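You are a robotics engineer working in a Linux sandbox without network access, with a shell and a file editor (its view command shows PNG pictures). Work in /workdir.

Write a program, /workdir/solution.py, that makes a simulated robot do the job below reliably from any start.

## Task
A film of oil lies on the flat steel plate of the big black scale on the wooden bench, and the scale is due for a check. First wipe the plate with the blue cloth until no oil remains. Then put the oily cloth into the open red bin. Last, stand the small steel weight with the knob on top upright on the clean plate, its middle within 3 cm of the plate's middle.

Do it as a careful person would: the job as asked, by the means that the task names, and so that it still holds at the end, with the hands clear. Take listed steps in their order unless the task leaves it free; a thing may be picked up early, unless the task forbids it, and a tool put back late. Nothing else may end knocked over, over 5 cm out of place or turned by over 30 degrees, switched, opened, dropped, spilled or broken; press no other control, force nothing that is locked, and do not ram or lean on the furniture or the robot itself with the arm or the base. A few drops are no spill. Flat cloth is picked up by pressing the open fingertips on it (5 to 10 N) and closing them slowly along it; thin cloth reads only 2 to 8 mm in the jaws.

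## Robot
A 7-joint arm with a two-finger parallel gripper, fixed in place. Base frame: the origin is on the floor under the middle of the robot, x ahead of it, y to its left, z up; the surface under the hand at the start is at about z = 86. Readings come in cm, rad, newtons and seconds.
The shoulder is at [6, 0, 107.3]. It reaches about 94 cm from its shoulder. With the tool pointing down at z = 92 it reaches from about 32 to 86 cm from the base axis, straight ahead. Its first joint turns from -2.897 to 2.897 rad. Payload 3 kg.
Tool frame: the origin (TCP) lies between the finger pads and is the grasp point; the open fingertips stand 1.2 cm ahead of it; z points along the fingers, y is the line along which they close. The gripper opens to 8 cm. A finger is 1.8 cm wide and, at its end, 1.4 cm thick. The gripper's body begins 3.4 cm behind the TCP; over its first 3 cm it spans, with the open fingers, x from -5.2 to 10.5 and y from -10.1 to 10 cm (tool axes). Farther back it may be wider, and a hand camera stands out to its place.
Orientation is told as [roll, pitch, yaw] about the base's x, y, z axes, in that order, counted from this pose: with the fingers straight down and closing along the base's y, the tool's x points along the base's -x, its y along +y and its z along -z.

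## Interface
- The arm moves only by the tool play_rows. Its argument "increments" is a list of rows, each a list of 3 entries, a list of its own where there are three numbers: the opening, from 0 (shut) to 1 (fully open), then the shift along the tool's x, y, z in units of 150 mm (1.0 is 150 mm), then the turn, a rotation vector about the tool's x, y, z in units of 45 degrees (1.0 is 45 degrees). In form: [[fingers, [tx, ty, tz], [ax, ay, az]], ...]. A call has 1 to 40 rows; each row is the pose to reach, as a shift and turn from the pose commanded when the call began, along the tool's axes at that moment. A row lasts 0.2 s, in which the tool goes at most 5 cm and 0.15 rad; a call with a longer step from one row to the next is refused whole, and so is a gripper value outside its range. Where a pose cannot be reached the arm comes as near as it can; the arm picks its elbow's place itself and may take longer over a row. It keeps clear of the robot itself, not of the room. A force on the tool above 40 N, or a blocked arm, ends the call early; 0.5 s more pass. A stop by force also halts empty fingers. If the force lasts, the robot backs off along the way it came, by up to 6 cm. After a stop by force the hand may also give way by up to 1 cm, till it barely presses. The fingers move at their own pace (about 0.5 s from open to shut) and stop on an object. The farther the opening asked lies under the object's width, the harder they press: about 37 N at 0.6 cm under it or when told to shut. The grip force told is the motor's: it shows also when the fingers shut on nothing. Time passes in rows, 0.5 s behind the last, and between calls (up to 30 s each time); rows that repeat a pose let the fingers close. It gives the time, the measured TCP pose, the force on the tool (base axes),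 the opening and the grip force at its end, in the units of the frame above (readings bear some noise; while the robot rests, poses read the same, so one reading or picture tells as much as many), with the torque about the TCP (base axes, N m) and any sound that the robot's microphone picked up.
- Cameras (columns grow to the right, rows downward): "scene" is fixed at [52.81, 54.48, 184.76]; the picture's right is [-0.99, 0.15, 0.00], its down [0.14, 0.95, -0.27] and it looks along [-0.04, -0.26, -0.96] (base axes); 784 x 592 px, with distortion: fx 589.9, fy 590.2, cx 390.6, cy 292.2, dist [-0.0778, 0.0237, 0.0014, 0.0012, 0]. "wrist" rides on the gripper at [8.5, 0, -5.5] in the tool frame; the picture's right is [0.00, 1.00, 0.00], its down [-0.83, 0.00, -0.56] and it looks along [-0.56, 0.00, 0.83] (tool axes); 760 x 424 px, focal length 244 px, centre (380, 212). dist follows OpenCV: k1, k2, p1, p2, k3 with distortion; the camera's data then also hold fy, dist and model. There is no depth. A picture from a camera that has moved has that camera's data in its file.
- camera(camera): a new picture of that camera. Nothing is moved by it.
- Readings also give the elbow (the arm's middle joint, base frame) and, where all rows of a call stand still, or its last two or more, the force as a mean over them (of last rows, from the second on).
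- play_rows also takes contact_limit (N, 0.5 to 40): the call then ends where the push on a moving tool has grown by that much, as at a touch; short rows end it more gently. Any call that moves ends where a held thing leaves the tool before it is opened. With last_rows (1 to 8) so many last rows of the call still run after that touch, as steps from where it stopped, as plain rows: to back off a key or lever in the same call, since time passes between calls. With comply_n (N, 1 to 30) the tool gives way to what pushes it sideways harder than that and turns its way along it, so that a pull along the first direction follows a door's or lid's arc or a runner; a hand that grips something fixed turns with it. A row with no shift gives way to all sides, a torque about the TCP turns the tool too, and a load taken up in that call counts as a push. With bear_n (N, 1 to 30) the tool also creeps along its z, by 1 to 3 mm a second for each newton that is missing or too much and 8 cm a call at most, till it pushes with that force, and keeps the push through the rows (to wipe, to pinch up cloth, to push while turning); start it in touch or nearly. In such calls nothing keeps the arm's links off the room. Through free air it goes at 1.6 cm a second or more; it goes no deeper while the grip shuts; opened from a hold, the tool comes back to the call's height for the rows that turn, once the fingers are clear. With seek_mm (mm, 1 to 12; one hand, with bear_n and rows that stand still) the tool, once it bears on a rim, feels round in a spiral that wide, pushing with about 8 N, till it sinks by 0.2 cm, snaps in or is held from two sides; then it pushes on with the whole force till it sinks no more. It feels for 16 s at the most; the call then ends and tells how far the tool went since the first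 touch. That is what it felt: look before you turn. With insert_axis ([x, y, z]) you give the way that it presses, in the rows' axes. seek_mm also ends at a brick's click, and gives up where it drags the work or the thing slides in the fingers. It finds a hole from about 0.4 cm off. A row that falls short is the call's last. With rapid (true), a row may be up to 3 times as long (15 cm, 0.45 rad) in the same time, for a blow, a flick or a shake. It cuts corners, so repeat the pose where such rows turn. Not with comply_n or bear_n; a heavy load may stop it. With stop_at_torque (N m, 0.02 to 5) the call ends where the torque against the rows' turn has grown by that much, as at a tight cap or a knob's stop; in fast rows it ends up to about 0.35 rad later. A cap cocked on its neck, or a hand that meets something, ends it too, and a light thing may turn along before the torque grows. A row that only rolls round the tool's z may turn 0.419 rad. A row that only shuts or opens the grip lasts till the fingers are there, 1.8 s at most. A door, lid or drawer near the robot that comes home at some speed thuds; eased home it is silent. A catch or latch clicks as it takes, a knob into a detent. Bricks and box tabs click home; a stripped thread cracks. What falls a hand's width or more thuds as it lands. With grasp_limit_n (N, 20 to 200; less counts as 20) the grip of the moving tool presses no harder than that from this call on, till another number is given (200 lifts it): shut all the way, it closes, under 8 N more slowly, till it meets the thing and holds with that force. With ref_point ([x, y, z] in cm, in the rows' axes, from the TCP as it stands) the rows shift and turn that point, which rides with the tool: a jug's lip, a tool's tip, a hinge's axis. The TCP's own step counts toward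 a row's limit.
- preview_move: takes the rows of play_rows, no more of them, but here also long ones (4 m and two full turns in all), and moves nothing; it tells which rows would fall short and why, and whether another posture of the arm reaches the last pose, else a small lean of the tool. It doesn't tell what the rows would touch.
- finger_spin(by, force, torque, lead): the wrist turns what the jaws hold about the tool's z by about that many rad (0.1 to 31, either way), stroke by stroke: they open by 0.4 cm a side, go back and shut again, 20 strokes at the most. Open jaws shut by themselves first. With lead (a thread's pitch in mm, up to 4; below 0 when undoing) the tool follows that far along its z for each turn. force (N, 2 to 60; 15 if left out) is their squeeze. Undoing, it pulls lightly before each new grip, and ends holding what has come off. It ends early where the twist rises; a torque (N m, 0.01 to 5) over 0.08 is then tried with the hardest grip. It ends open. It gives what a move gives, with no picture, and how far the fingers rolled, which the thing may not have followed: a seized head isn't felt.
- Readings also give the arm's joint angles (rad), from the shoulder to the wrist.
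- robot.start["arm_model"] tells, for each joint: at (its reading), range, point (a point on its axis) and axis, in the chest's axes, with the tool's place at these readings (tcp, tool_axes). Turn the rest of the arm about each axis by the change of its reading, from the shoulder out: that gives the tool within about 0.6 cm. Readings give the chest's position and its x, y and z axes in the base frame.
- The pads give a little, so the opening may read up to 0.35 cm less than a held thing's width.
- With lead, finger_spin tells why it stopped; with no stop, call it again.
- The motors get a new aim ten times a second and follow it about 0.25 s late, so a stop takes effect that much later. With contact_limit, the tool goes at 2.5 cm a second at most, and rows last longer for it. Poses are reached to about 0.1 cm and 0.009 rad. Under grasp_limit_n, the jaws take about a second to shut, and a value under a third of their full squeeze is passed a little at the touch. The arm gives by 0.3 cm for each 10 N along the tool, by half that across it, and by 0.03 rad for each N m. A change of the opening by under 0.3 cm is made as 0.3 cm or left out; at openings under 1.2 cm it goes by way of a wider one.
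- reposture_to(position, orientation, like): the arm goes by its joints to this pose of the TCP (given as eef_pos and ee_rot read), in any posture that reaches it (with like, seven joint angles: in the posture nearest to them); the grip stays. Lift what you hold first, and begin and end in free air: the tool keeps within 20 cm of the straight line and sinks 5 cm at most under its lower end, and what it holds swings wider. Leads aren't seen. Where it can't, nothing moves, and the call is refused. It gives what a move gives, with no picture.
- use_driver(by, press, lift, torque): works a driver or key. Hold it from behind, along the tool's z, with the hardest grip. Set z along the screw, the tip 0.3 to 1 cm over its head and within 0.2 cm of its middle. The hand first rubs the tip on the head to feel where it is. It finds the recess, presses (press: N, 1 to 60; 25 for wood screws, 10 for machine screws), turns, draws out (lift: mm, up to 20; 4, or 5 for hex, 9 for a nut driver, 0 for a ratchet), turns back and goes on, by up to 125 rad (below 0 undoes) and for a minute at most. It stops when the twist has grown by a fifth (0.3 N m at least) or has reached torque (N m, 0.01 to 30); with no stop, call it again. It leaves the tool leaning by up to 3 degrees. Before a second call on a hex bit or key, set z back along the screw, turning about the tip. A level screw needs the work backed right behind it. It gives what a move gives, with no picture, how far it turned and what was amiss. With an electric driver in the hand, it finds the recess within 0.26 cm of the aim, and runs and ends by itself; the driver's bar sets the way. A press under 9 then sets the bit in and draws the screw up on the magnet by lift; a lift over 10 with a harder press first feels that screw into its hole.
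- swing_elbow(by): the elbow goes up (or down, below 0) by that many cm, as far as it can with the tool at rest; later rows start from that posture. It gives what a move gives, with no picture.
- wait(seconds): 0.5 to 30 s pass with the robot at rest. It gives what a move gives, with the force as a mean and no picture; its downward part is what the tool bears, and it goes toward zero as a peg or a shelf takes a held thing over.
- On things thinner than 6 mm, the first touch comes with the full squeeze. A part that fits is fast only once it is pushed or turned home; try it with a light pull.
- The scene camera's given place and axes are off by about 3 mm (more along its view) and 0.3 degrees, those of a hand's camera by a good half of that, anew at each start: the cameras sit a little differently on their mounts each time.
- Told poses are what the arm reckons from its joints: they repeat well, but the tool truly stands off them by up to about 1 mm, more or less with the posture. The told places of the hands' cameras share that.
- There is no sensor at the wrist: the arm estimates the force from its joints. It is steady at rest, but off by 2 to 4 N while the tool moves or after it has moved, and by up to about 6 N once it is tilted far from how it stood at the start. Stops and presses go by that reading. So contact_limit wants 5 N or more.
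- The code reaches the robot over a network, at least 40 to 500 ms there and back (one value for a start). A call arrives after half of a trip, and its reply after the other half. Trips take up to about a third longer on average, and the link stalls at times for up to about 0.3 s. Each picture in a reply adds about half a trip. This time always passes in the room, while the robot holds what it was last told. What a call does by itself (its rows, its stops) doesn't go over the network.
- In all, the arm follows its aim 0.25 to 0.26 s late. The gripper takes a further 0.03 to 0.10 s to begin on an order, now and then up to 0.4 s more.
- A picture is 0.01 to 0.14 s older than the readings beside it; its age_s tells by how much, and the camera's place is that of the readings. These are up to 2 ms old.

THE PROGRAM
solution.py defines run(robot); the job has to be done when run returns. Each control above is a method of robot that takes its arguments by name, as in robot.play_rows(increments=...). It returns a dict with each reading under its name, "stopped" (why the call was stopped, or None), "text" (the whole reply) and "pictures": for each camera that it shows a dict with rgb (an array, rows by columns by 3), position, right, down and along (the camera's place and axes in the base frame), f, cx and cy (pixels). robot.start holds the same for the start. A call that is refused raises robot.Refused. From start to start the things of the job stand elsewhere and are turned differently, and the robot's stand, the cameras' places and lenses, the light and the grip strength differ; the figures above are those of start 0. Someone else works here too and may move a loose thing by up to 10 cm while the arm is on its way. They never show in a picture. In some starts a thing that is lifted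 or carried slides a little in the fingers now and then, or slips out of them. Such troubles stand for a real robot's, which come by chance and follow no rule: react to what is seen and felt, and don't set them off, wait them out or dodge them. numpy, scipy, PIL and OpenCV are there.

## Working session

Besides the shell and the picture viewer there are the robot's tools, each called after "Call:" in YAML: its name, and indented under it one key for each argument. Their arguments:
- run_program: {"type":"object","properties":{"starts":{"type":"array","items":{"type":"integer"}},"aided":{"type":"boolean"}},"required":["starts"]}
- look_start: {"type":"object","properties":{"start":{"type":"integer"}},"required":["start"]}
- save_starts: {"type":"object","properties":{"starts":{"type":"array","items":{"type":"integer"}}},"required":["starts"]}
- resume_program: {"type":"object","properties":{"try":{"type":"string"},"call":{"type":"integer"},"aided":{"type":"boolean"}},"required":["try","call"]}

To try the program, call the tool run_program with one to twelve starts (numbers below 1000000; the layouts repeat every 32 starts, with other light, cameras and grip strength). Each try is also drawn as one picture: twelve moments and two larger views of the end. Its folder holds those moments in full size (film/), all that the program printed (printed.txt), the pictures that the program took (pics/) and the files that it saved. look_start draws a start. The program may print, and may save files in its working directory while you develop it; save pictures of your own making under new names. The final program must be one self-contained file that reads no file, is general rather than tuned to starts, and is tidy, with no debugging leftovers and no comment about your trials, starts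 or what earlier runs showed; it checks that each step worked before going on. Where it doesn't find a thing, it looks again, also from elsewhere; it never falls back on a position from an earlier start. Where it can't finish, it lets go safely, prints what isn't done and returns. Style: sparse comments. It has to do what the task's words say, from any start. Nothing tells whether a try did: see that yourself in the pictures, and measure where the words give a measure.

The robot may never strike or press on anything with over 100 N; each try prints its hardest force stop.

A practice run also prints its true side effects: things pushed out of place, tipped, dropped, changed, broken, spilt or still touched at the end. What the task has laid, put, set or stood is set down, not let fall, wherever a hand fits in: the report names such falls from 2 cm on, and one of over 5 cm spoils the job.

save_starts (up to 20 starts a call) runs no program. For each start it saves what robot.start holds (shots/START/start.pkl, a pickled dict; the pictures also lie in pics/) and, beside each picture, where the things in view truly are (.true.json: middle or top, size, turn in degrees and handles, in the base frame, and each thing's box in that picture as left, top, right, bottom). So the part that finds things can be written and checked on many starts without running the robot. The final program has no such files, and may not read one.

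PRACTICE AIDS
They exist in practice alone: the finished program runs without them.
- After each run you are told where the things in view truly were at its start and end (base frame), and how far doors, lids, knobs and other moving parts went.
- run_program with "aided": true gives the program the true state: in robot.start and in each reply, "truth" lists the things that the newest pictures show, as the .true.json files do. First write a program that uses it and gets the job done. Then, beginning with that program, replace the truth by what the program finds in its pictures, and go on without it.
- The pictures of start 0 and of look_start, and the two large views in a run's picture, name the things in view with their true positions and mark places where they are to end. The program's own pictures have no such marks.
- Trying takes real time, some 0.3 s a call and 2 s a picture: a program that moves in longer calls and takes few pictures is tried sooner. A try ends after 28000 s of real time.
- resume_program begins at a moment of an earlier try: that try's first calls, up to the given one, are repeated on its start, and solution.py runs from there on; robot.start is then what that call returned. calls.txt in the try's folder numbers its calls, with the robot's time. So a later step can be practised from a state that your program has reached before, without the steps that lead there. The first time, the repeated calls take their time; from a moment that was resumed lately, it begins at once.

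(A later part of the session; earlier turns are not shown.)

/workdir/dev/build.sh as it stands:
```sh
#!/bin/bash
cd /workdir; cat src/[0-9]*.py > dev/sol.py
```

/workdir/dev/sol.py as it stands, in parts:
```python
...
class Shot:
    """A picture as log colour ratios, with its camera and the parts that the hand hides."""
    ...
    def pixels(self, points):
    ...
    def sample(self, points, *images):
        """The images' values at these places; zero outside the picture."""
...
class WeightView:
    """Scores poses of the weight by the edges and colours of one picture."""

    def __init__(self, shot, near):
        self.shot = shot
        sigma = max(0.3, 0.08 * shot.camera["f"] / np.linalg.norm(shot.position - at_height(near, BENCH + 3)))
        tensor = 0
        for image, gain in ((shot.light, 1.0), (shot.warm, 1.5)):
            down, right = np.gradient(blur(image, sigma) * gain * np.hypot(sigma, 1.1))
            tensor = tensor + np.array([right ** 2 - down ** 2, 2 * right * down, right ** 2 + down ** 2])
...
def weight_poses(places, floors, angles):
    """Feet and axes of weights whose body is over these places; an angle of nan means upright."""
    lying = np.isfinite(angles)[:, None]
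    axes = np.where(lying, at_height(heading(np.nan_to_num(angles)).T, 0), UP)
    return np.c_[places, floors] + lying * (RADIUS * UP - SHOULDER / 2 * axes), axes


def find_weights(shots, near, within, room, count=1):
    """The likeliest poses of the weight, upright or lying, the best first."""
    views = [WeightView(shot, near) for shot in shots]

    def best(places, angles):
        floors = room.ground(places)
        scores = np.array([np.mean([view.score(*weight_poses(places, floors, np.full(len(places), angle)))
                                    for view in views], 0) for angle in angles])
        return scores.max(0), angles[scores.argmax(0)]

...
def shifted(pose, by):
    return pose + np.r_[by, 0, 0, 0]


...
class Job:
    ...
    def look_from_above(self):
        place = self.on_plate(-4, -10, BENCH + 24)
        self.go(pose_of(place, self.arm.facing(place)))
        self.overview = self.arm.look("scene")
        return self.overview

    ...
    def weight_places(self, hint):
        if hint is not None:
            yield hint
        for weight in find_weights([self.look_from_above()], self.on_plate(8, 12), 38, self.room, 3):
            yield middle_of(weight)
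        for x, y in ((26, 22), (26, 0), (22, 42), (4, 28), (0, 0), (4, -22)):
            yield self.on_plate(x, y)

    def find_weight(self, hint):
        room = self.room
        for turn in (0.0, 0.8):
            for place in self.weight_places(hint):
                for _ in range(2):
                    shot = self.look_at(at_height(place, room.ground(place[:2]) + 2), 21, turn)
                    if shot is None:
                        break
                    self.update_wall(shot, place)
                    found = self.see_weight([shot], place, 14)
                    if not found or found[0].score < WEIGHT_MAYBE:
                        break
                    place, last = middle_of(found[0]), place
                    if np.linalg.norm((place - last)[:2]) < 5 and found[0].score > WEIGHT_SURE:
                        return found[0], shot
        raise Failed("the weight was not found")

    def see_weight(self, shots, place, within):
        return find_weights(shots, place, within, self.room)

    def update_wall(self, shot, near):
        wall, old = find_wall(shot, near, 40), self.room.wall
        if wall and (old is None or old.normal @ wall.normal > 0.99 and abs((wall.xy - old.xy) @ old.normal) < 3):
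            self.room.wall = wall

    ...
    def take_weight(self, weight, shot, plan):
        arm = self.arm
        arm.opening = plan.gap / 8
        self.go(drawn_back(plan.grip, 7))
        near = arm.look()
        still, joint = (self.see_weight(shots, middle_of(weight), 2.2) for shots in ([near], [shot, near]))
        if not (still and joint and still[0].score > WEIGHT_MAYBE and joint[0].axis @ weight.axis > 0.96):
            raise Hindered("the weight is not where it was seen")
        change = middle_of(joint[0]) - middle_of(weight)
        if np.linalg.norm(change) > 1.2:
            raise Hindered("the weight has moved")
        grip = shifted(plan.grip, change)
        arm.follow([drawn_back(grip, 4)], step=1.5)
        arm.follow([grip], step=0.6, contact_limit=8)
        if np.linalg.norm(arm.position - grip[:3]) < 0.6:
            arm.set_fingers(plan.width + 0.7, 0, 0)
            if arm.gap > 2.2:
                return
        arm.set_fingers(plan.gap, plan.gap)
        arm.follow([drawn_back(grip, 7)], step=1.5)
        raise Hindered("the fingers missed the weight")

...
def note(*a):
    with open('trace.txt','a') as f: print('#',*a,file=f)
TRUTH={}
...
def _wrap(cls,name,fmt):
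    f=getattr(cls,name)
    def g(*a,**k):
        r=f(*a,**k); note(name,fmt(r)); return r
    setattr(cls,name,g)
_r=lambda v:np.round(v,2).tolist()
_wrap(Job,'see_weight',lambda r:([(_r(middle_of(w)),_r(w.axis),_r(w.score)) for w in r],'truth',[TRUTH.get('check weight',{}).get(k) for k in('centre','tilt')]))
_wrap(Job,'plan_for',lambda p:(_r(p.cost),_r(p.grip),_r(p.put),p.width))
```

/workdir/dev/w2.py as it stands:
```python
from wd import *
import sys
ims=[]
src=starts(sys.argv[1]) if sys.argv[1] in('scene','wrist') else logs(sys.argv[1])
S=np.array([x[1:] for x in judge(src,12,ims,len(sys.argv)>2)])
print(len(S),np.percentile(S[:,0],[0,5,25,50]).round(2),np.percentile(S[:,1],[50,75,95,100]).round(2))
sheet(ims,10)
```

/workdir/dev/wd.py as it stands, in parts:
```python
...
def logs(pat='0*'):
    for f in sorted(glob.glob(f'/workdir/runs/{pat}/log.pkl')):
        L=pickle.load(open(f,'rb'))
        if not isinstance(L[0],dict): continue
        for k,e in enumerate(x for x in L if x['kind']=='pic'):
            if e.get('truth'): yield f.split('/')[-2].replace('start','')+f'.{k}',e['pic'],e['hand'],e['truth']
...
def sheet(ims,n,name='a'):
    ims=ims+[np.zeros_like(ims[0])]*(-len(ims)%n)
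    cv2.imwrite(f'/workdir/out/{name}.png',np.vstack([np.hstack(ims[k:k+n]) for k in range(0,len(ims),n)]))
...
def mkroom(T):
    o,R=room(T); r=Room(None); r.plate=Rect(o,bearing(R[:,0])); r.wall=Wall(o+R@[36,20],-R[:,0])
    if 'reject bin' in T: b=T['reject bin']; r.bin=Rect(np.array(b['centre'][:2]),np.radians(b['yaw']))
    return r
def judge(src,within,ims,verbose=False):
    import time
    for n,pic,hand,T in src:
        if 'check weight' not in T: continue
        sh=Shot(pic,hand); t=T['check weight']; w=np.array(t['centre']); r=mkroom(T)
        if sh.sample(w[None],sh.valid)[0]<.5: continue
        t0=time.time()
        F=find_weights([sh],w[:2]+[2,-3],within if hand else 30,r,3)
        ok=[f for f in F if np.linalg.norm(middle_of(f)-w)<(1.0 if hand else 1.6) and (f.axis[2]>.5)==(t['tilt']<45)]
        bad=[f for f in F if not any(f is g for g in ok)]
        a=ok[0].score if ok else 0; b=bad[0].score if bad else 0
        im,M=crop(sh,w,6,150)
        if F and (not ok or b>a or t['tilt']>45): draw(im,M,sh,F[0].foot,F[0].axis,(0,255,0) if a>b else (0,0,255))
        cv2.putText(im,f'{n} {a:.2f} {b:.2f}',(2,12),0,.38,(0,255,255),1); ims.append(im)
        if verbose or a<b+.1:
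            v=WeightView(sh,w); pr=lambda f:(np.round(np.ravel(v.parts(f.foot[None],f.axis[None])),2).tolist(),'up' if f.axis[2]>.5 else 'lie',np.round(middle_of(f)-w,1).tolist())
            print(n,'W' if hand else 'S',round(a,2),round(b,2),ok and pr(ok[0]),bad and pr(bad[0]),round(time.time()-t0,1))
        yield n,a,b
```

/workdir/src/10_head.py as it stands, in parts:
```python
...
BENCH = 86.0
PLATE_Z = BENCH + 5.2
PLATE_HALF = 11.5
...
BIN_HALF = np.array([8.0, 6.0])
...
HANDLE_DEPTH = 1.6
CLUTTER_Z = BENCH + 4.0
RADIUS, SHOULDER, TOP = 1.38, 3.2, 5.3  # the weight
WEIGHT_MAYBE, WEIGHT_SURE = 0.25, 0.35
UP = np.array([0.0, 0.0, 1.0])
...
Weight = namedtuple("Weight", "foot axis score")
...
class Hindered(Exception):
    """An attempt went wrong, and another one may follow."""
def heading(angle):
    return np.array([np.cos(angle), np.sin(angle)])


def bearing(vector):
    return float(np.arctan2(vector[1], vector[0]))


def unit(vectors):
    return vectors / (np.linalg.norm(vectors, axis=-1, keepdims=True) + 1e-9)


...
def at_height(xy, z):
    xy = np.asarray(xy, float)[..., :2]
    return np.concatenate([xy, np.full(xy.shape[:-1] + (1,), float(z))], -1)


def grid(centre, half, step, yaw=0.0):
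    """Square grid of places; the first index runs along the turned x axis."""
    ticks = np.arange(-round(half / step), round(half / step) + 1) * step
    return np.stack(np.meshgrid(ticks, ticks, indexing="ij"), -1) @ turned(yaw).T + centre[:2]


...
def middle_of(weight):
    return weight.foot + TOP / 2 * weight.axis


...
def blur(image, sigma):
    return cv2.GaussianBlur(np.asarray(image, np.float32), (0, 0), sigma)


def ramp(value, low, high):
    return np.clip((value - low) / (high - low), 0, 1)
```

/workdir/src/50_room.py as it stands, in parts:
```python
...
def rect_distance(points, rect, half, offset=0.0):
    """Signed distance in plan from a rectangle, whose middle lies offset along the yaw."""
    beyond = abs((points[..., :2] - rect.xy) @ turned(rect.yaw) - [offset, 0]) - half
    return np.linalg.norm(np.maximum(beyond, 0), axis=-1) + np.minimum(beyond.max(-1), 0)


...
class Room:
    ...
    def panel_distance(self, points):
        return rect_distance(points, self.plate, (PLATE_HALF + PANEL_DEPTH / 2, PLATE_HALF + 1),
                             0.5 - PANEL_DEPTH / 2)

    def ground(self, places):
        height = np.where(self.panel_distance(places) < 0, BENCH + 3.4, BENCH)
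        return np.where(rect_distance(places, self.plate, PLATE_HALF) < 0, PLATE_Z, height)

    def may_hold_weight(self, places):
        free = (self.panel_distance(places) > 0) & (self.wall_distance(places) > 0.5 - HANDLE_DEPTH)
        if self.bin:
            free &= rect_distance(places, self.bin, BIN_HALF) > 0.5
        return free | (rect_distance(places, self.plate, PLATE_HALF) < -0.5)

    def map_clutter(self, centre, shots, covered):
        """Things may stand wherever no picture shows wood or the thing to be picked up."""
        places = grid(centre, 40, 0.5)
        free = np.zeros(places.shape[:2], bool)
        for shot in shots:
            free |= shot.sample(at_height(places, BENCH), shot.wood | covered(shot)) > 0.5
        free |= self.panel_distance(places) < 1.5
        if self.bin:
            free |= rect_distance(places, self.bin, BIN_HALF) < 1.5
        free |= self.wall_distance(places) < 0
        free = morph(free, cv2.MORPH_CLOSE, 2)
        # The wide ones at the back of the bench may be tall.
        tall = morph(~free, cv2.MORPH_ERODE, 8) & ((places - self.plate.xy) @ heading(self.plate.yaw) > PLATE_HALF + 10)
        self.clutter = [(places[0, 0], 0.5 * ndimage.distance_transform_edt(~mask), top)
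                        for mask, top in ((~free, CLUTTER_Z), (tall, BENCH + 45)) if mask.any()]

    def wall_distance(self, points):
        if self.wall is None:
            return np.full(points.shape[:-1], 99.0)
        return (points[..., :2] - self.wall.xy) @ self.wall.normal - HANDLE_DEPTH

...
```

```bash
cd /workdir; for s in 18 28; do echo == $s; grep '^#' runs/009_start$s/trace.txt | grep -v '^# pic' | sed -n 1,12p | cut -c1-230; done; for s in 3 26; do echo == $s;  grep '^#' runs/009_start$s/trace.txt | grep -v '^# pic' | cut -c1-230; done; cd dev; python w2.py '009*' | tail -1
```

```text
== 18
# see_weight ([([75.35, 16.45, 88.65], [0.0, 0.0, 1.0], 0.5799999833106995)], 'truth', [[75.3, 16.5, 88.7], 0])
# plan_for (0.72, [75.35, 16.45, 88.6, -0.26, 0.47, -0.13], [46.6, 21.0, 93.8, 1.83, -0.13, 0.47], np.float64(2.76))
# see_weight ([([75.5, 16.45, 88.65], [0.0, 0.0, 1.0], 0.6899999976158142)], 'truth', [[75.3, 16.5, 88.7], 0])
# see_weight ([([75.4, 16.45, 88.65], [0.0, 0.0, 1.0], 0.6200000047683716)], 'truth', [[75.3, 16.5, 88.7], 0])
# practice drop done
# see_weight ([([37.19, 31.01, 92.58], [0.99, 0.11, 0.0], 0.3799999952316284)], 'truth', [[69.8, 15.1, 87.4], 90])
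# see_weight ([([37.44, 30.64, 92.58], [1.0, 0.03, 0.0], 0.3100000023841858)], 'truth', [[69.8, 15.1, 87.4], 90])
# see_weight ([([23.31, 37.14, 87.38], [0.05, 1.0, 0.0], 0.3400000035762787)], 'truth', [[69.8, 15.1, 87.4], 90])
# see_weight ([([33.09, 34.69, 87.38], [-0.01, -1.0, 0.0], 0.36000001430511475)], 'truth', [[69.8, 15.1, 87.4], 90])
# see_weight ([([54.72, 7.98, 87.38], [0.01, 1.0, 0.0], 0.30000001192092896)], 'truth', [[69.8, 15.1, 87.4], 90])
# see_weight ([([68.86, 9.73, 87.38], [0.09, 1.0, 0.0], 0.4000000059604645)], 'truth', [[69.8, 15.1, 87.4], 90])
# see_weight ([([82.54, 39.54, 87.38], [0.13, 0.99, 0.0], 0.25999999046325684)], 'truth', [[69.8, 15.1, 87.4], 90])
== 28
# see_weight ([([67.45, 45.3, 88.65], [0.0, 0.0, 1.0], 0.5799999833106995)], 'truth', [[67.5, 45.3, 88.7], 0])
# plan_for (0.1, [67.45, 45.3, 88.6, 0.09, -0.07, -0.01], [46.6, 16.0, 93.8, 0.26, -0.07, -0.02], np.float64(2.76))
# see_weight ([([67.35, 45.4, 88.65], [0.0, 0.0, 1.0], 0.6000000238418579)], 'truth', [[67.5, 45.3, 88.7], 0])
# see_weight ([([67.4, 45.35, 88.65], [0.0, 0.0, 1.0], 0.5799999833106995)], 'truth', [[67.5, 45.3, 88.7], 0])
# practice drop done
# see_weight ([([21.31, 18.14, 87.38], [-0.03, -1.0, 0.0], 0.44999998807907104)], 'truth', [[65.5, 45.8, 87.4], 90])
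# plan_for (3.75, [21.34, 18.99, 88.19, 1.46, -0.06, -0.55], [46.6, 16.85, 93.39, 1.57, 0.0, -0.56], np.float64(2.76))
# see_weight ([([21.02, 16.57, 87.38], [-0.99, 0.12, 0.0], 0.3700000047683716)], 'truth', [[65.5, 45.8, 87.4], 90])
# see_weight ([([20.87, 16.27, 87.38], [-0.99, 0.12, 0.0], 0.23999999463558197)], 'truth', [[65.5, 45.8, 87.4], 90])
# see_weight ([([21.74, 14.67, 87.38], [0.99, -0.12, 0.0], 0.36000001430511475)], 'truth', [[65.5, 45.8, 87.4], 90])
# see_weight ([([65.35, 45.79, 87.38], [-1.0, 0.04, 0.0], 0.6600000262260437)], 'truth', [[65.5, 45.8, 87.4], 90])
# plan_for (1.12, [65.7, 45.78, 87.78, -0.04, 0.49, -0.02], [46.6, 16.0, 93.77, 0.26, -0.88, -0.23], np.float64(2.76))
== 3
# see_weight ([([70.15, 23.6, 88.65], [0.0, 0.0, 1.0], 0.7200000286102295)], 'truth', [[70.2, 23.8, 88.7], 0])
# plan_for (0.17, [70.15, 23.6, 88.6, 0.0, 0.07, 0.0], [46.6, 21.0, 93.8, 0.26, 0.07, 0.02], np.float64(2.76))
# see_weight ([([70.1, 23.65, 88.65], [0.0, 0.0, 1.0], 0.5799999833106995)], 'truth', [[70.2, 23.8, 88.7], 0])
# see_weight ([([70.15, 23.6, 88.65], [0.0, 0.0, 1.0], 0.6399999856948853)], 'truth', [[70.2, 23.8, 88.7], 0])
# practice drop done
# see_weight ([([74.58, 27.58, 87.38], [0.74, 0.67, 0.0], 0.5699999928474426)], 'truth', [[74.7, 27.7, 87.4], 90])
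# plan_for (2.07, [73.95, 27.01, 87.74, 0.48, 0.31, 0.16], [47.34, 20.58, 92.94, 2.62, -0.3, 0.17], np.float64(2.76))
# see_weight ([([74.56, 27.59, 87.38], [0.74, 0.67, 0.0], 0.8899999856948853)], 'truth', [[74.7, 27.7, 87.4], 90])
# see_weight ([([74.56, 27.59, 87.38], [0.74, 0.67, 0.0], 0.7300000190734863)], 'truth', [[74.7, 27.7, 87.4], 90])
# see_weight ([([46.23, 20.61, 92.58], [-0.87, 0.49, 0.0], 0.6899999976158142)], 'truth', [[46.5, 20.8, 92.6], 90])
# plan_for (0.9, [46.54, 20.44, 92.96, -0.51, 0.37, -0.2], [46.58, 20.99, 93.77, 0.26, -0.94, -0.25], np.float64(2.76))
# see_weight ([([47.6, 19.95, 92.58], [0.87, -0.49, 0.0], 0.6200000047683716)], 'truth', [[46.5, 20.8, 92.6], 90])
# see_weight ([([46.26, 20.61, 92.58], [-0.88, 0.48, 0.0], 0.4300000071525574)], 'truth', [[46.5, 20.8, 92.6], 90])
# see_weight ([([46.5, 20.8, 93.85], [0.0, 0.0, 1.0], 0.550000011920929)], 'truth', [[46.6, 21.1, 93.9], 0])
== 26
# see_weight ([([54.84, -7.92, 88.65], [0.0, 0.0, 1.0], 0.75)], 'truth', [[54.9, -8.0, 88.7], 0])
# plan_for (0.25, [54.84, -7.92, 88.6, 0.96, -0.08, -0.11], [40.7, -18.1, 93.8, 0.0, -0.14, -0.0], np.float64(2.76))
# see_weight ([([54.84, -7.97, 88.65], [0.0, 0.0, 1.0], 0.6299999952316284)], 'truth', [[54.9, -8.0, 88.7], 0])
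# see_weight ([([54.84, -7.92, 88.65], [0.0, 0.0, 1.0], 0.6700000166893005)], 'truth', [[54.9, -8.0, 88.7], 0])
# practice drop done
# see_weight ([([55.79, -8.02, 88.65], [0.0, 0.0, 1.0], 0.7400000095367432)], 'truth', [[55.9, -8.1, 88.7], 0])
# plan_for (0.21, [55.79, -8.02, 88.6, 0.61, -0.17, -0.12], [40.7, -18.1, 93.8, 0.0, -0.21, -0.0], np.float64(2.76))
# see_weight ([([55.84, -8.07, 88.65], [0.0, 0.0, 1.0], 0.6499999761581421)], 'truth', [[55.9, -8.1, 88.7], 0])
# see_weight ([([55.79, -8.07, 88.65], [0.0, 0.0, 1.0], 0.6700000166893005)], 'truth', [[55.9, -8.1, 88.7], 0])
# see_weight ([([40.75, -18.05, 93.85], [0.0, 0.0, 1.0], 0.5699999928474426)], 'truth', [[40.9, -18.2, 93.9], 0])
78 [0.   0.   0.   0.51] [0.38 0.63 0.76 0.78]
```

View /workdir/out/a.png

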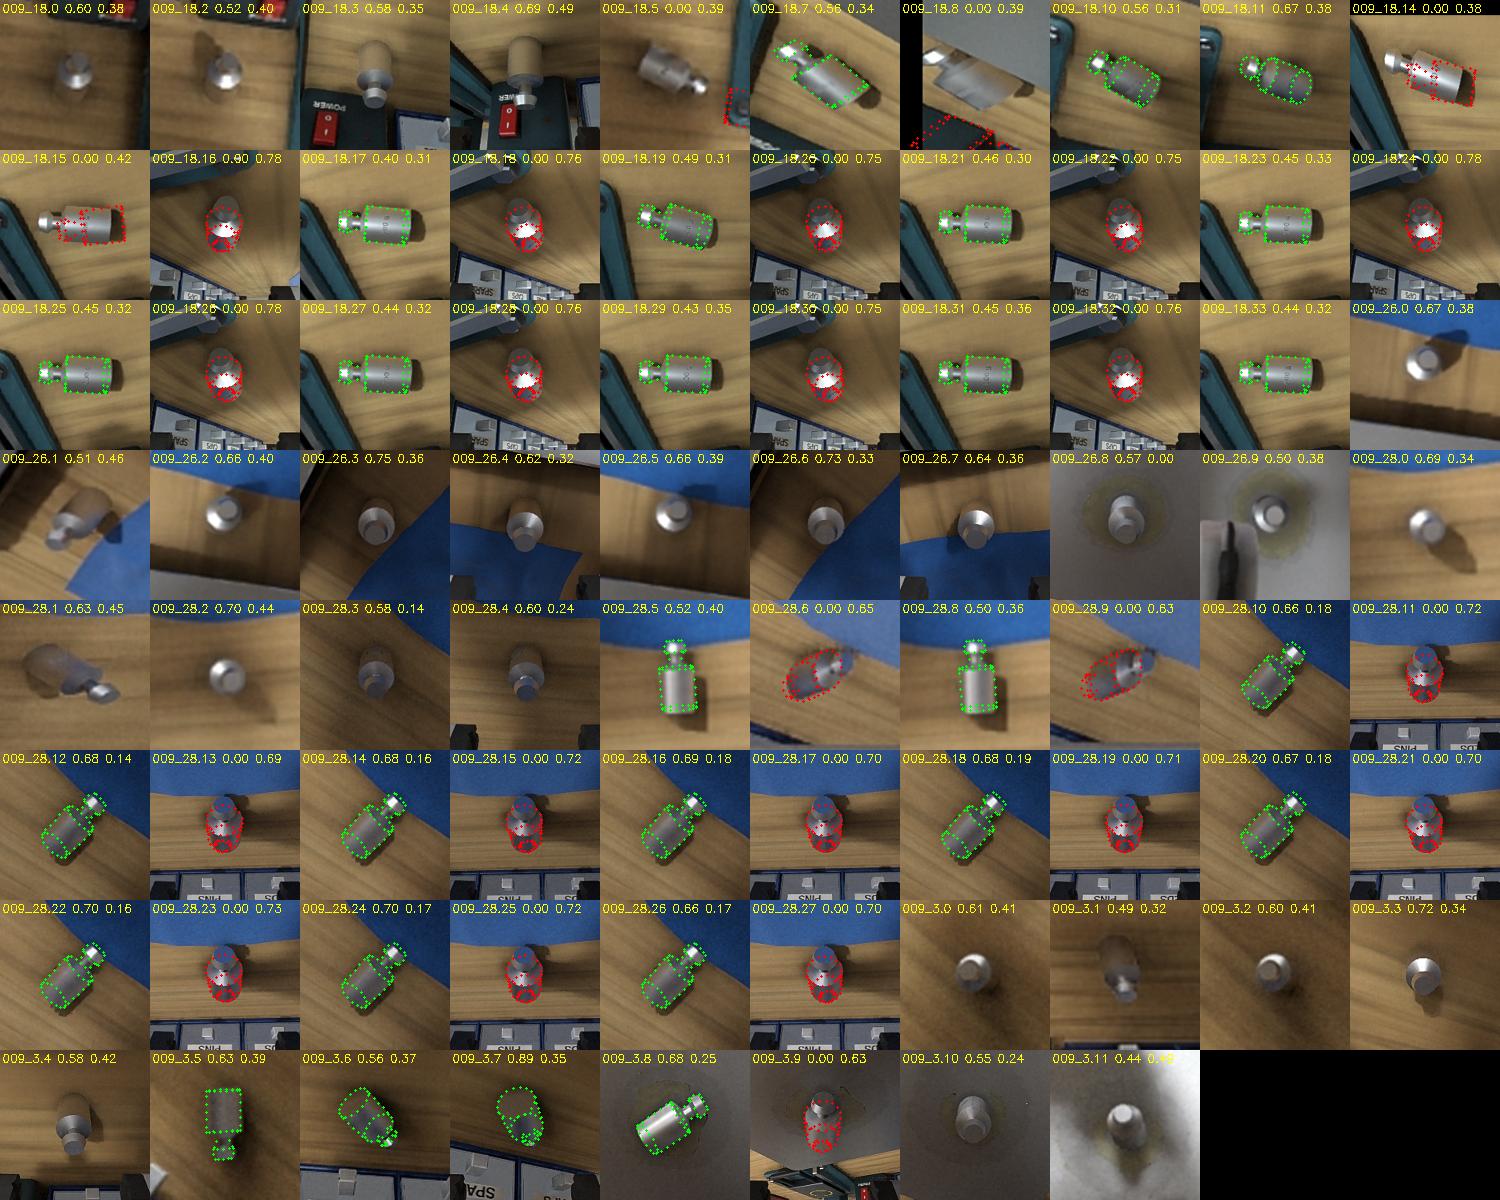

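```bash
cd /workdir/dev && cat > w3.py <<'E'
from wd import *
want={'008_9.6','008_30.7','009_18.17','009_3.8'}
ims=[]
for n,pic,hand,T in logs('00[89]*'):
    if n not in want: continue
    sh=Shot(pic,hand); t=T['check weight']; w=np.array(t['centre']); r=mkroom(T)
    if t['tilt']>45: f=find_weights([sh],w,1.5,r)[0]; foot,ax=f.foot,f.axis
    else: ax=UP; foot=w-2.7*UP
    view=unit(sh.position-foot-2.5*ax); a=unit(np.cross(ax,view))
    H,S=np.meshgrid(np.arange(6.5,-1,-.0125),np.arange(-2.2,2.2,.0125),indexing='ij')
    P=foot+H[...,None]*ax+S[...,None]*a; uv=sh.pixels(P)
    im=cv2.remap(pic['rgb'],uv,None,cv2.INTER_CUBIC)[...,::-1].copy(); im=np.clip(im*(200/np.percentile(im,98)),0,255).astype(np.uint8)
    for h in np.arange(0,6.1,.5): y=int((6.5-h)/.0125); cv2.line(im,(0,y),(25,y),(0,255,0)); cv2.putText(im,str(h),(26,y+4),0,.4,(0,255,0))
    for s in (-1.38,-1,-.5,0,.5,1,1.38): x=int((s+2.2)/.0125); cv2.line(im,(x,0),(x,60),(0,255,0))
    cv2.putText(im,f'{n} c={view@ax:.2f}',(60,590),0,.5,(0,255,255)); ims.append(im)
sheet(ims,4)
E
python w3.py
```

```text
(no output)
```

View /workdir/out/a.png

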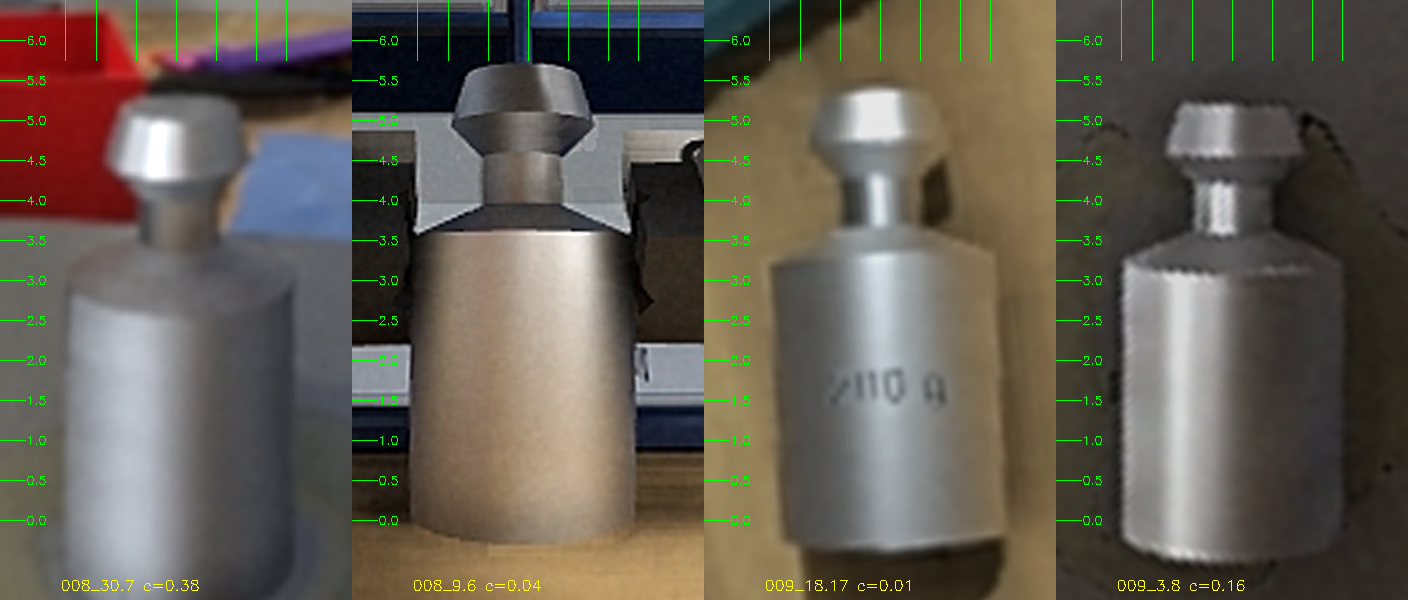

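```bash
cd /workdir && python - <<'E'
p='/workdir/src/10_head.py'; s=open(p).read()
s=s.replace("RADIUS, SHOULDER, TOP = 1.38, 3.2, 5.3  # the weight\n","""RADIUS, SHOULDER, TOP = 1.38, 3.45, 5.4
# The weight's outline as (height over its foot, radius).
PROFILE = np.array([(0, RADIUS), (SHOULDER, RADIUS), (3.8, 0.5), (4.42, 0.5), (4.8, 0.9), (TOP, 0.68)])
""")
open(p,'w').write(s)
p='/workdir/src/50_room.py'; s=open(p).read()
a=s.index('    def may_hold_weight'); b=s.index('    def map_clutter')
s=s[:a]+'''    def along_plate(self, places):
        return (places[..., :2] - self.plate.xy) @ heading(self.plate.yaw)

    def fixture_distance(self, places):
        """Distance in plan from the scale and the bin."""
        distance = self.panel_distance(places)
        return np.minimum(distance, rect_distance(places, self.bin, BIN_HALF)) if self.bin else distance

    def may_hold_weight(self, places):
        return ((self.fixture_distance(places) > 0.3) & (self.wall_distance(places) > 0.8 - HANDLE_DEPTH)
                & (self.along_plate(places) > -PLATE_HALF)
                | (rect_distance(places, self.plate, PLATE_HALF) < -0.5))

'''+s[b:]
s=s.replace("((places - self.plate.xy) @ heading(self.plate.yaw) > PLATE_HALF + 10)","(self.along_plate(places) > PLATE_HALF + 10)")
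s=s.replace('''        free |= self.panel_distance(places) < 1.5
        if self.bin:
            free |= rect_distance(places, self.bin, BIN_HALF) < 1.5
        free |= self.wall_distance(places) < 0
''','''        free |= (self.fixture_distance(places) < 1.5) | (self.wall_distance(places) < 0)
''')
open(p,'w').write(s)
E
cat > src/30_weight.py <<'E'


# The weight's model has its axes along the weight, aside, and toward the camera.

def circle(height, radius, count):
    angles = np.arange(count + 1) * 2 * np.pi / count
    return np.c_[np.full(count + 1, height), radius * np.cos(angles), radius * np.sin(angles)]


def weight_strokes():
    side = np.c_[np.vstack([np.linspace(*PROFILE[:2], 6), PROFILE[2:]]), np.zeros(10)]
    lines = [side, side * [1, -1, 1]] + [circle(*PROFILE[k], count) for k, count in ((0, 16), (1, 16), (4, 10), (5, 6))]
    return np.vstack([np.stack([line[:-1], line[1:]], 1) for line in lines])


def weight_skin():
    """Patches of the surface: places, and normals whose length is the area."""
    bands = [((0, 0), PROFILE[0]), (PROFILE[0], (1.7, RADIUS)), ((1.7, RADIUS), PROFILE[1]),
             PROFILE[1:3], PROFILE[3:5], PROFILE[4:6], (PROFILE[5], (TOP, 0))]
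    places, normals = [], []
    for low, high in np.array(bands):
        height, radius = (low + high) / 2
        places.append(circle(height, radius, 8)[:-1])
        normals.append(radius * circle(low[1] - high[1], high[0] - low[0], 8)[:-1])
    return np.vstack(places), np.vstack(normals)


def in_sight(points):
    """Which points the weight does not hide itself, for views from below its foot to over its top."""
    views = np.c_[-np.cos(SLANTS), 0 * SLANTS, np.sin(SLANTS)]
    rays = points[None, :, None] + views[:, None, None] * np.arange(0.2, 6, 0.1)[:, None]
    radius = np.interp(rays[..., 0], *PROFILE.T, left=0, right=0)
    return ~(np.hypot(rays[..., 1], rays[..., 2]) < radius - 0.1).any(-1)


SLANTS = np.linspace(0, np.pi, 37)
STROKES = weight_strokes()
SKIN, NORMALS = weight_skin()
STROKES_SEEN, SKIN_SEEN = in_sight(STROKES.mean(1)), in_sight(SKIN)


def mean_by(values, weights):
    return (values * weights).sum(1) / (weights.sum(1) + 1e-6)


class WeightView:
    """Scores poses of the weight by the edges and colours of one picture."""

    def __init__(self, shot, near, room):
        self.shot, self.room = shot, room
        sigma = max(0.3, 0.08 * shot.camera["f"] / np.linalg.norm(shot.position - at_height(near, BENCH + 3)))
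        tensor = 0
        for image, gain in ((shot.light, 1.0), (shot.warm, 1.5)):
            down, right = np.gradient(blur(image, sigma) * gain * np.hypot(sigma, 1.1))
            tensor = tensor + np.array([right ** 2 - down ** 2, 2 * right * down, right ** 2 + down ** 2])
        # Edge directions as doubled angles, so that clutter cancels out.
        self.edges = tensor[:2] / (tensor[2] + 0.04 ** 2) * shot.valid
        self.busy = blur(np.hypot(*self.edges), 8 * sigma + 2)
        tint = shot.warm - shot.wood_warm
        self.steel = (abs(tint + 0.45) < 0.8) & (abs(shot.green - 0.04) < 0.14) | ~shot.valid
        self.grey = ramp(-tint, 0.1, 0.35) * self.steel * shot.valid
        self.foreign = ~(shot.wood | shot.blue) & shot.valid

    def parts(self, feet, axes):
        shot, room = self.shot, self.room
        view = unit(shot.position - feet - TOP / 2 * axes)
        aside = unit(np.cross(axes, view))
        frames = np.stack([axes, aside, np.cross(aside, axes)], 1)
        cosine = np.clip(np.sum(axes * view, -1, keepdims=True), -1, 1)
        sine = np.sqrt(1 - cosine ** 2)
        slant = np.round(np.arccos(-cosine[:, 0]) / SLANTS[1]).astype(int)
        on_plate = feet[:, 2:] > PLATE_Z - 1

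        strokes = np.subtract(*(shot.pixels(feet[:, None] + STROKES[:, k] @ frames) for k in (0, 1)))
        length = np.linalg.norm(strokes, axis=-1) * STROKES_SEEN[slant]
        right, down = np.moveaxis(unit(strokes), -1, 0)
        middles = STROKES.mean(1)
        first, second = shot.sample(feet[:, None] + middles @ frames, *self.edges)
        support = (down ** 2 - right ** 2) * first - 2 * right * down * second
        upper = (middles[:, 0] - TOP / 2) * sine - middles[:, 2] * cosine > 0
        halves = [mean_by(support, length * half) for half in (upper, ~upper, middles[:, 1] > 0, middles[:, 1] < 0)]
        outline = mean_by(support, length)
        weakest = np.min(halves, 0)

        # Polished steel looks grey where it mirrors the room above, elsewhere like the bench.
        normals = NORMALS @ frames
        area = np.sum(normals * view[:, None], -1).clip(0) * SKIN_SEEN[slant]
        skyward = 2 * area * normals[..., 2] / np.sum(NORMALS ** 2, -1) - view[:, 2:] > 0
        steel, grey = shot.sample(feet[:, None] + SKIN @ frames, self.steel, self.grey)

        around = np.clip(1.15 * circle(0, 1, 16)[:-1, 1:], -1, 1)
        low, high = -RADIUS * abs(cosine), np.maximum(TOP * sine + 0.7 * abs(cosine), SHOULDER * sine + RADIUS * abs(cosine))
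        along = (low + high - TOP * sine) / 2 + ((high - low) / 2 + 0.8) * around[:, 1]
        ring = ((feet + TOP / 2 * axes)[:, None] + (RADIUS + 0.8) * around[:, :1] * aside[:, None]
                + along[..., None] * np.cross(view, aside)[:, None])
        rays = ring - shot.position
        on_bench, on_top = (ring + rays * (z - ring[..., 2:]) / np.minimum(rays[..., 2:], -1e-3) for z in (BENCH, PLATE_Z))
        bare = (room.wall_distance(on_bench) > 0) & (np.minimum(*map(room.fixture_distance, (on_bench, on_top))) > 0)
        foreign, busy = shot.sample(ring, self.foreign, np.hypot(*self.edges))
        crowded = np.where(on_plate, busy, foreign * bare).mean(1)
        return outline, weakest, mean_by(steel, area), mean_by(grey, area * skyward), crowded, bare.mean(1)

    def score(self, feet, axes):
        outline, weakest, steel, grey, crowded, bare = self.parts(feet, axes)
        return (outline + weakest) / 2 * steel * ramp(grey, -0.2, 0.8) * (1 - ramp(crowded, 0.08, 0.8))


def weight_poses(places, floors, angles):
    """Feet and axes of weights whose body is over these places; an angle of nan means upright."""
    lying = np.isfinite(angles)[:, None]
    axes = np.where(lying, at_height(heading(np.nan_to_num(angles)).T, 0), UP)
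    return np.c_[places, floors] + lying * (RADIUS * UP - SHOULDER / 2 * axes), axes


def best_weights(views, room, places, angles):
    floors = room.ground(places)
    scores = np.array([np.mean([view.score(*weight_poses(places, floors, np.full(len(places), angle)))
                                for view in views], 0) for angle in angles])
    return scores.max(0), angles[scores.argmax(0)]


def refined_weight(views, room, place, angle, reach=0.45):
    for half, step, turn in ((reach, 0.15, 0.12), (0.15, 0.05, 0.04)):
        places = grid(place, half, step).reshape(-1, 2)
        scores, angles = best_weights(views, room, places, np.unique(angle + turn * np.arange(-2, 3)))
        place, angle = places[scores.argmax()], angles[scores.argmax()]
    feet, axes = weight_poses(place[None], room.ground(place[None]), np.array([angle]))
    return Weight(feet[0], axes[0], float(scores.max()))


def track_weight(shots, weight, room):
    """The same pose of the weight, fitted anew."""
    place = (weight.foot + SHOULDER / 2 * weight.axis)[:2]
    angle = np.nan if weight.axis[2] > 0.5 else bearing(weight.axis)
    return refined_weight([WeightView(shot, place, room) for shot in shots], room, place, angle, 0.9)


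def find_weights(shot, near, within, room, count=1):
    """The likeliest poses of the weight, upright or lying, the best first."""
    view = WeightView(shot, near, room)
    places = grid(near, within, 0.3).reshape(-1, 2)
    places = places[room.may_hold_weight(places)]
    floors = room.ground(places)
    busy, grey, foreign = shot.sample(np.c_[places, floors + 2], view.busy, blur(view.grey, 9), blur(view.foreign, 25))
    places = places[(busy > 0.12) & (grey > 0.03) & ((floors > BENCH) | (foreign < 0.75))]
    found = []
    for angles in (np.array([np.nan]), np.arange(18) * np.pi / 9) if len(places) else ():
        scores, angles = best_weights([view], room, places, angles)
        for _ in range(count + 2):
            k = scores.argmax()
            found.append(refined_weight([view], room, places[k], angles[k]))
            scores[np.linalg.norm(places - places[k], axis=1) < 1.0] = -1
    distinct = []
    for weight in sorted(found, key=lambda entry: -entry.score):
        if all(np.linalg.norm(middle_of(weight) - middle_of(other)) > 5 for other in distinct):
            distinct.append(weight)
    return distinct[:count]
E
bash dev/build.sh; cd dev; sed -i 's/F=find_weights(\[sh\]/F=find_weights(sh/; s/v=WeightView(sh,w); pr=lambda f:(np.round(np.ravel(v.parts(f.foot\[None\],f.axis\[None\])),2)/v=WeightView(sh,w,r); pr=lambda f:(np.round(np.ravel(v.parts(f.foot[None],f.axis[None])).astype(float),2)/' wd.py
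python - <<'E'
s=open('wd.py').read()
s=s.replace("        if sh.sample(w[None],sh.valid)[0]<.5: continue\n","        if sh.sample(w[None],sh.valid)[0]<.5 or np.linalg.norm(sh.position-w)<11 or n in SKIP or hand and np.linalg.norm(sh.position-w)>32: continue\n")
s+="\nSKIP={f'009_18.{k}' for k in range(19,40)}|{f'009_28.{k}' for k in range(12,40)}|{'008_14.5','008_30.5','008_9.5'}\n"
open('wd.py','w').write(s)
E
time python w2.py '00[89]*'
```

```text
008_14.0 S 0.54 0.44 ([0.6, 0.48, 1.0, 1.0, 0.01, 0.81], 'up', [0.0, 0.3, 0.0]) ([0.49, 0.45, 0.94, 0.97, 0.0, 0.31], 'lie', [4.1, 23.0, -1.3]) 3.5
008_30.7 W 0.25 0.2 ([0.54, 0.44, 1.0, 1.0, 0.41, 0.31], 'up', [0.2, -0.7, 0.0]) ([0.31, 0.19, 1.0, 1.0, 0.24, 0.25], 'lie', [-10.2, -4.4, -1.3]) 1.7
008_9.7 W 0.22 0.24 ([0.51, 0.34, 1.0, 1.0, 0.41, 0.25], 'up', [-0.1, 0.1, 0.0]) ([0.33, 0.28, 1.0, 1.0, 0.23, 0.62], 'lie', [11.3, 7.4, -1.3]) 1.8
009_18.5 S 0.38 0.4 ([0.45, 0.3, 1.0, 0.93, 0.0, 1.0], 'lie', [0.2, -0.1, -0.0]) ([0.42, 0.39, 1.0, 0.92, 0.0, 0.19], 'lie', [12.7, 2.6, -0.0]) 8.1
009_18.16 W 0 0.73 [] ([0.78, 0.66, 1.0, 1.0, 0.06, 1.0], 'lie', [0.8, 2.0, -0.0]) 1.0
009_18.18 W 0 0.72 [] ([0.78, 0.66, 1.0, 1.0, 0.06, 1.0], 'lie', [0.8, 2.0, -0.0]) 1.1
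009_26.9 S 0.21 0.39 ([0.49, 0.38, 1.0, 1.0, 0.45, 0.0], 'up', [0.2, 0.9, 0.0]) ([0.42, 0.36, 1.0, 0.91, 0.0, 0.25], 'lie', [23.0, -26.8, -6.5]) 5.7
009_28.11 W 0 0.69 [] ([0.74, 0.63, 1.0, 1.0, 0.03, 1.0], 'lie', [1.9, -0.2, -0.0]) 1.5
009_3.9 W 0.29 0.2 ([0.59, 0.47, 1.0, 1.0, 0.42, 0.0], 'lie', [-0.5, 0.1, -0.0]) ([0.27, 0.13, 1.0, 1.0, 0.0, 0.19], 'lie', [-9.1, -15.0, -5.2]) 1.8
009_3.11 S 0.21 0.29 ([0.51, 0.45, 1.0, 0.98, 0.48, 0.0], 'up', [-0.1, 0.0, 0.0]) ([0.44, 0.24, 1.0, 0.94, 0.19, 1.0], 'lie', [8.6, -31.0, -6.5]) 6.0
53 [0.   0.13 0.48 0.57] [0.21 0.3  0.54 0.73]
real	2m17.852s
user	2m10.345s
sys	0m10.595s
```

View /workdir/out/a.png

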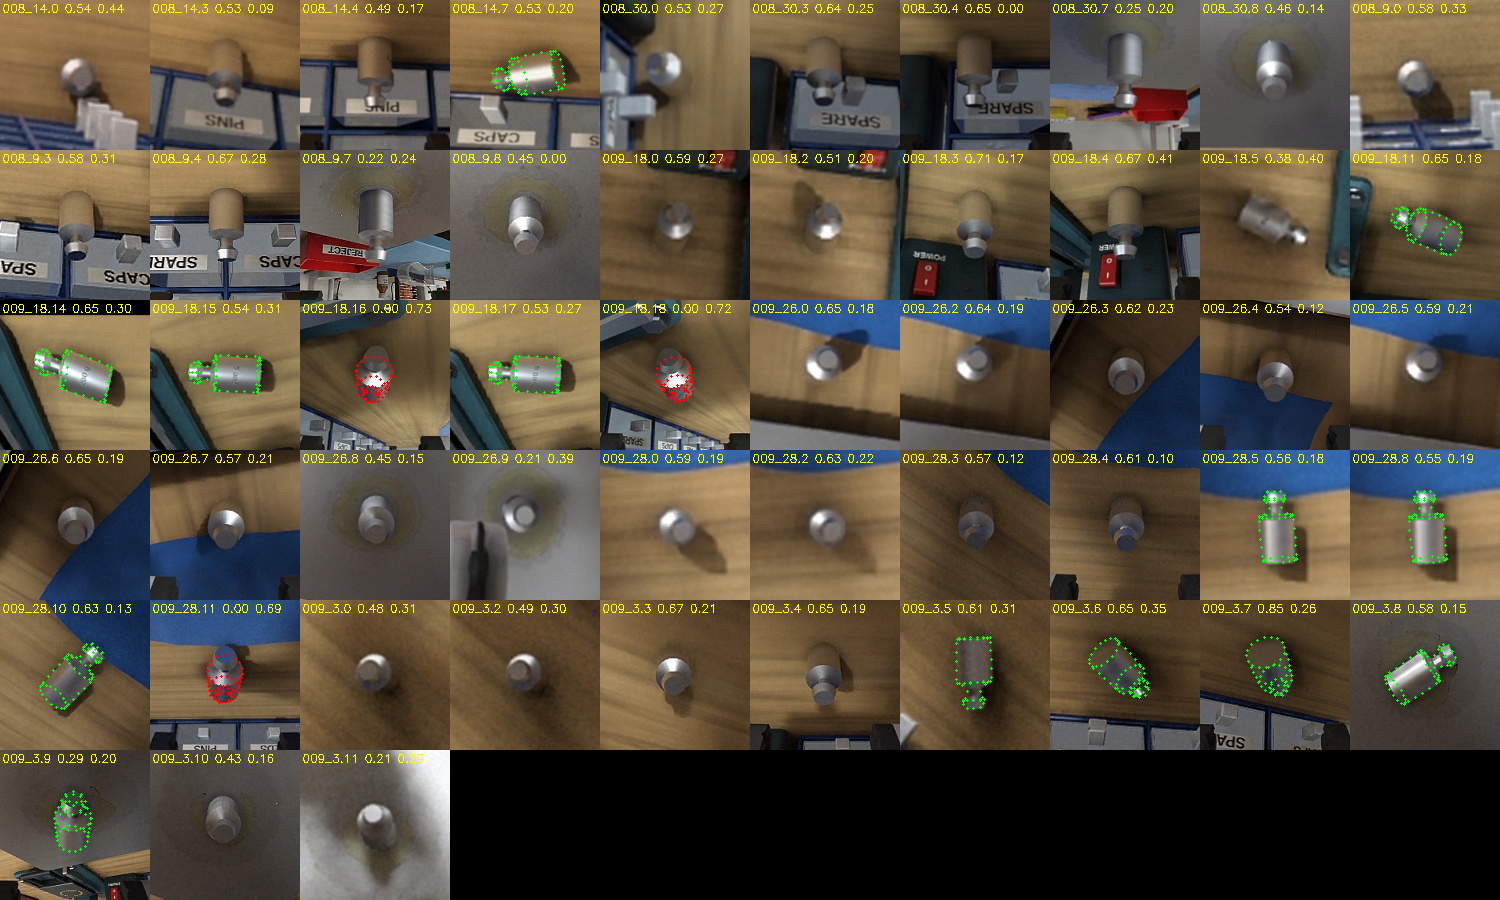

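```bash
cd /workdir && python - <<'E'
p='/workdir/src/30_weight.py'; s=open(p).read()
a=s.index("        bare = (room.wall_distance(on_bench)"); b=s.index("def weight_poses")
s=s[:a]+'''        bare = np.where(on_plate, rect_distance(on_top, room.plate, PLATE_HALF) < -0.8,
                        (room.wall_distance(on_bench) > 0) & (room.fixture_distance(on_bench) > 0)
                        & (room.fixture_distance(on_top) > 0))
        foreign, busy = shot.sample(ring, self.foreign, np.hypot(*self.edges))
        crowded = (np.where(on_plate, 0.6 * busy, foreign) * bare).mean(1)
        return outline, weakest, mean_by(steel, area), mean_by(grey, area * skyward), crowded, bare.mean(1)

    def score(self, feet, axes):
        outline, weakest, steel, grey, crowded, bare = self.parts(feet, axes)
        return ((outline + weakest) / 2 * steel * ramp(grey, -0.2, 0.8) * (1 - ramp(crowded, 0.08, 0.8))
                * ramp(bare, -0.4, 0.55))


'''+s[b:]
open(p,'w').write(s)
p='/workdir/src/70_job.py'; s=open(p).read()
s=s.replace("find_weights([self.look_from_above()]","find_weights(self.look_from_above()")
s=s.replace("self.see_weight([shot], place, 14)","find_weights(shot, place, 14, room)")
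a=s.index("    def see_weight"); b=s.index("    def update_wall"); s=s[:a]+s[b:]
a=s.index("        still, joint ="); b=s.index("        grip = shifted(plan.grip, change)")
s=s[:a]+'''        if track_weight([near], weight, self.room).score < WEIGHT_MAYBE:
            raise Hindered("the weight is not where it was seen")
        change = middle_of(track_weight([shot, near], weight, self.room)) - middle_of(weight)
        if np.linalg.norm(change) > 0.8:
            raise Hindered("the weight has moved")
'''+s[b:]
open(p,'w').write(s)
p='/workdir/src/10_head.py'; s=open(p).read()
s=s.replace("0.25, 0.35","0.22, 0.36")
open(p,'w').write(s)
p='/workdir/src/99_dbg.py'; s=open(p).read()
a=s.index("_wrap(Job,'see_weight'"); b=s.index("_wrap(Job,'plan_for'")
s=s[:a]+'''def _gwrap(name,fmt):
    f=globals()[name]
    def g(*a,**k):
        r=f(*a,**k); note(name,fmt(r)); return r
    globals()[name]=g
_w=lambda w:(_r(middle_of(w)),_r(w.axis),round(w.score,2))
_tw=lambda:[TRUTH.get('check weight',{}).get(k) for k in('centre','tilt')]
if __name__!='sol':
    _gwrap('find_weights',lambda r:([_w(w) for w in r],_tw()))
    _gwrap('track_weight',lambda r:(_w(r),_tw()))
'''+s[b:]
open(p,'w').write(s)
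E
bash dev/build.sh; cat dev/sol.py dev/aid2.py > solution.py; python -c "import solution"; cd dev;  python w2.py '00[89]*'
```

```text
009_18.16 W 0 0.73 [] ([0.78, 0.66, 1.0, 1.0, 0.06, 1.0], 'lie', [0.8, 2.0, -0.0]) 1.2
009_18.18 W 0 0.72 [] ([0.78, 0.66, 1.0, 1.0, 0.06, 1.0], 'lie', [0.8, 2.0, -0.0]) 1.3
009_26.9 S 0.33 0.29 ([0.5, 0.4, 1.0, 1.0, 0.27, 1.0], 'up', [0.2, 0.8, 0.0]) ([0.42, 0.35, 1.0, 0.95, 0.0, 0.31], 'lie', [23.1, -26.4, -6.5]) 6.5
009_28.11 W 0 0.69 [] ([0.74, 0.63, 1.0, 1.0, 0.03, 1.0], 'lie', [1.9, -0.2, -0.0]) 1.8
009_3.11 S 0.34 0.29 ([0.51, 0.45, 1.0, 0.98, 0.29, 1.0], 'up', [-0.1, 0.0, 0.0]) ([0.44, 0.24, 1.0, 0.94, 0.19, 1.0], 'lie', [8.6, -31.0, -6.5]) 6.8
53 [0.   0.2  0.5  0.56] [0.21 0.27 0.48 0.73]
```

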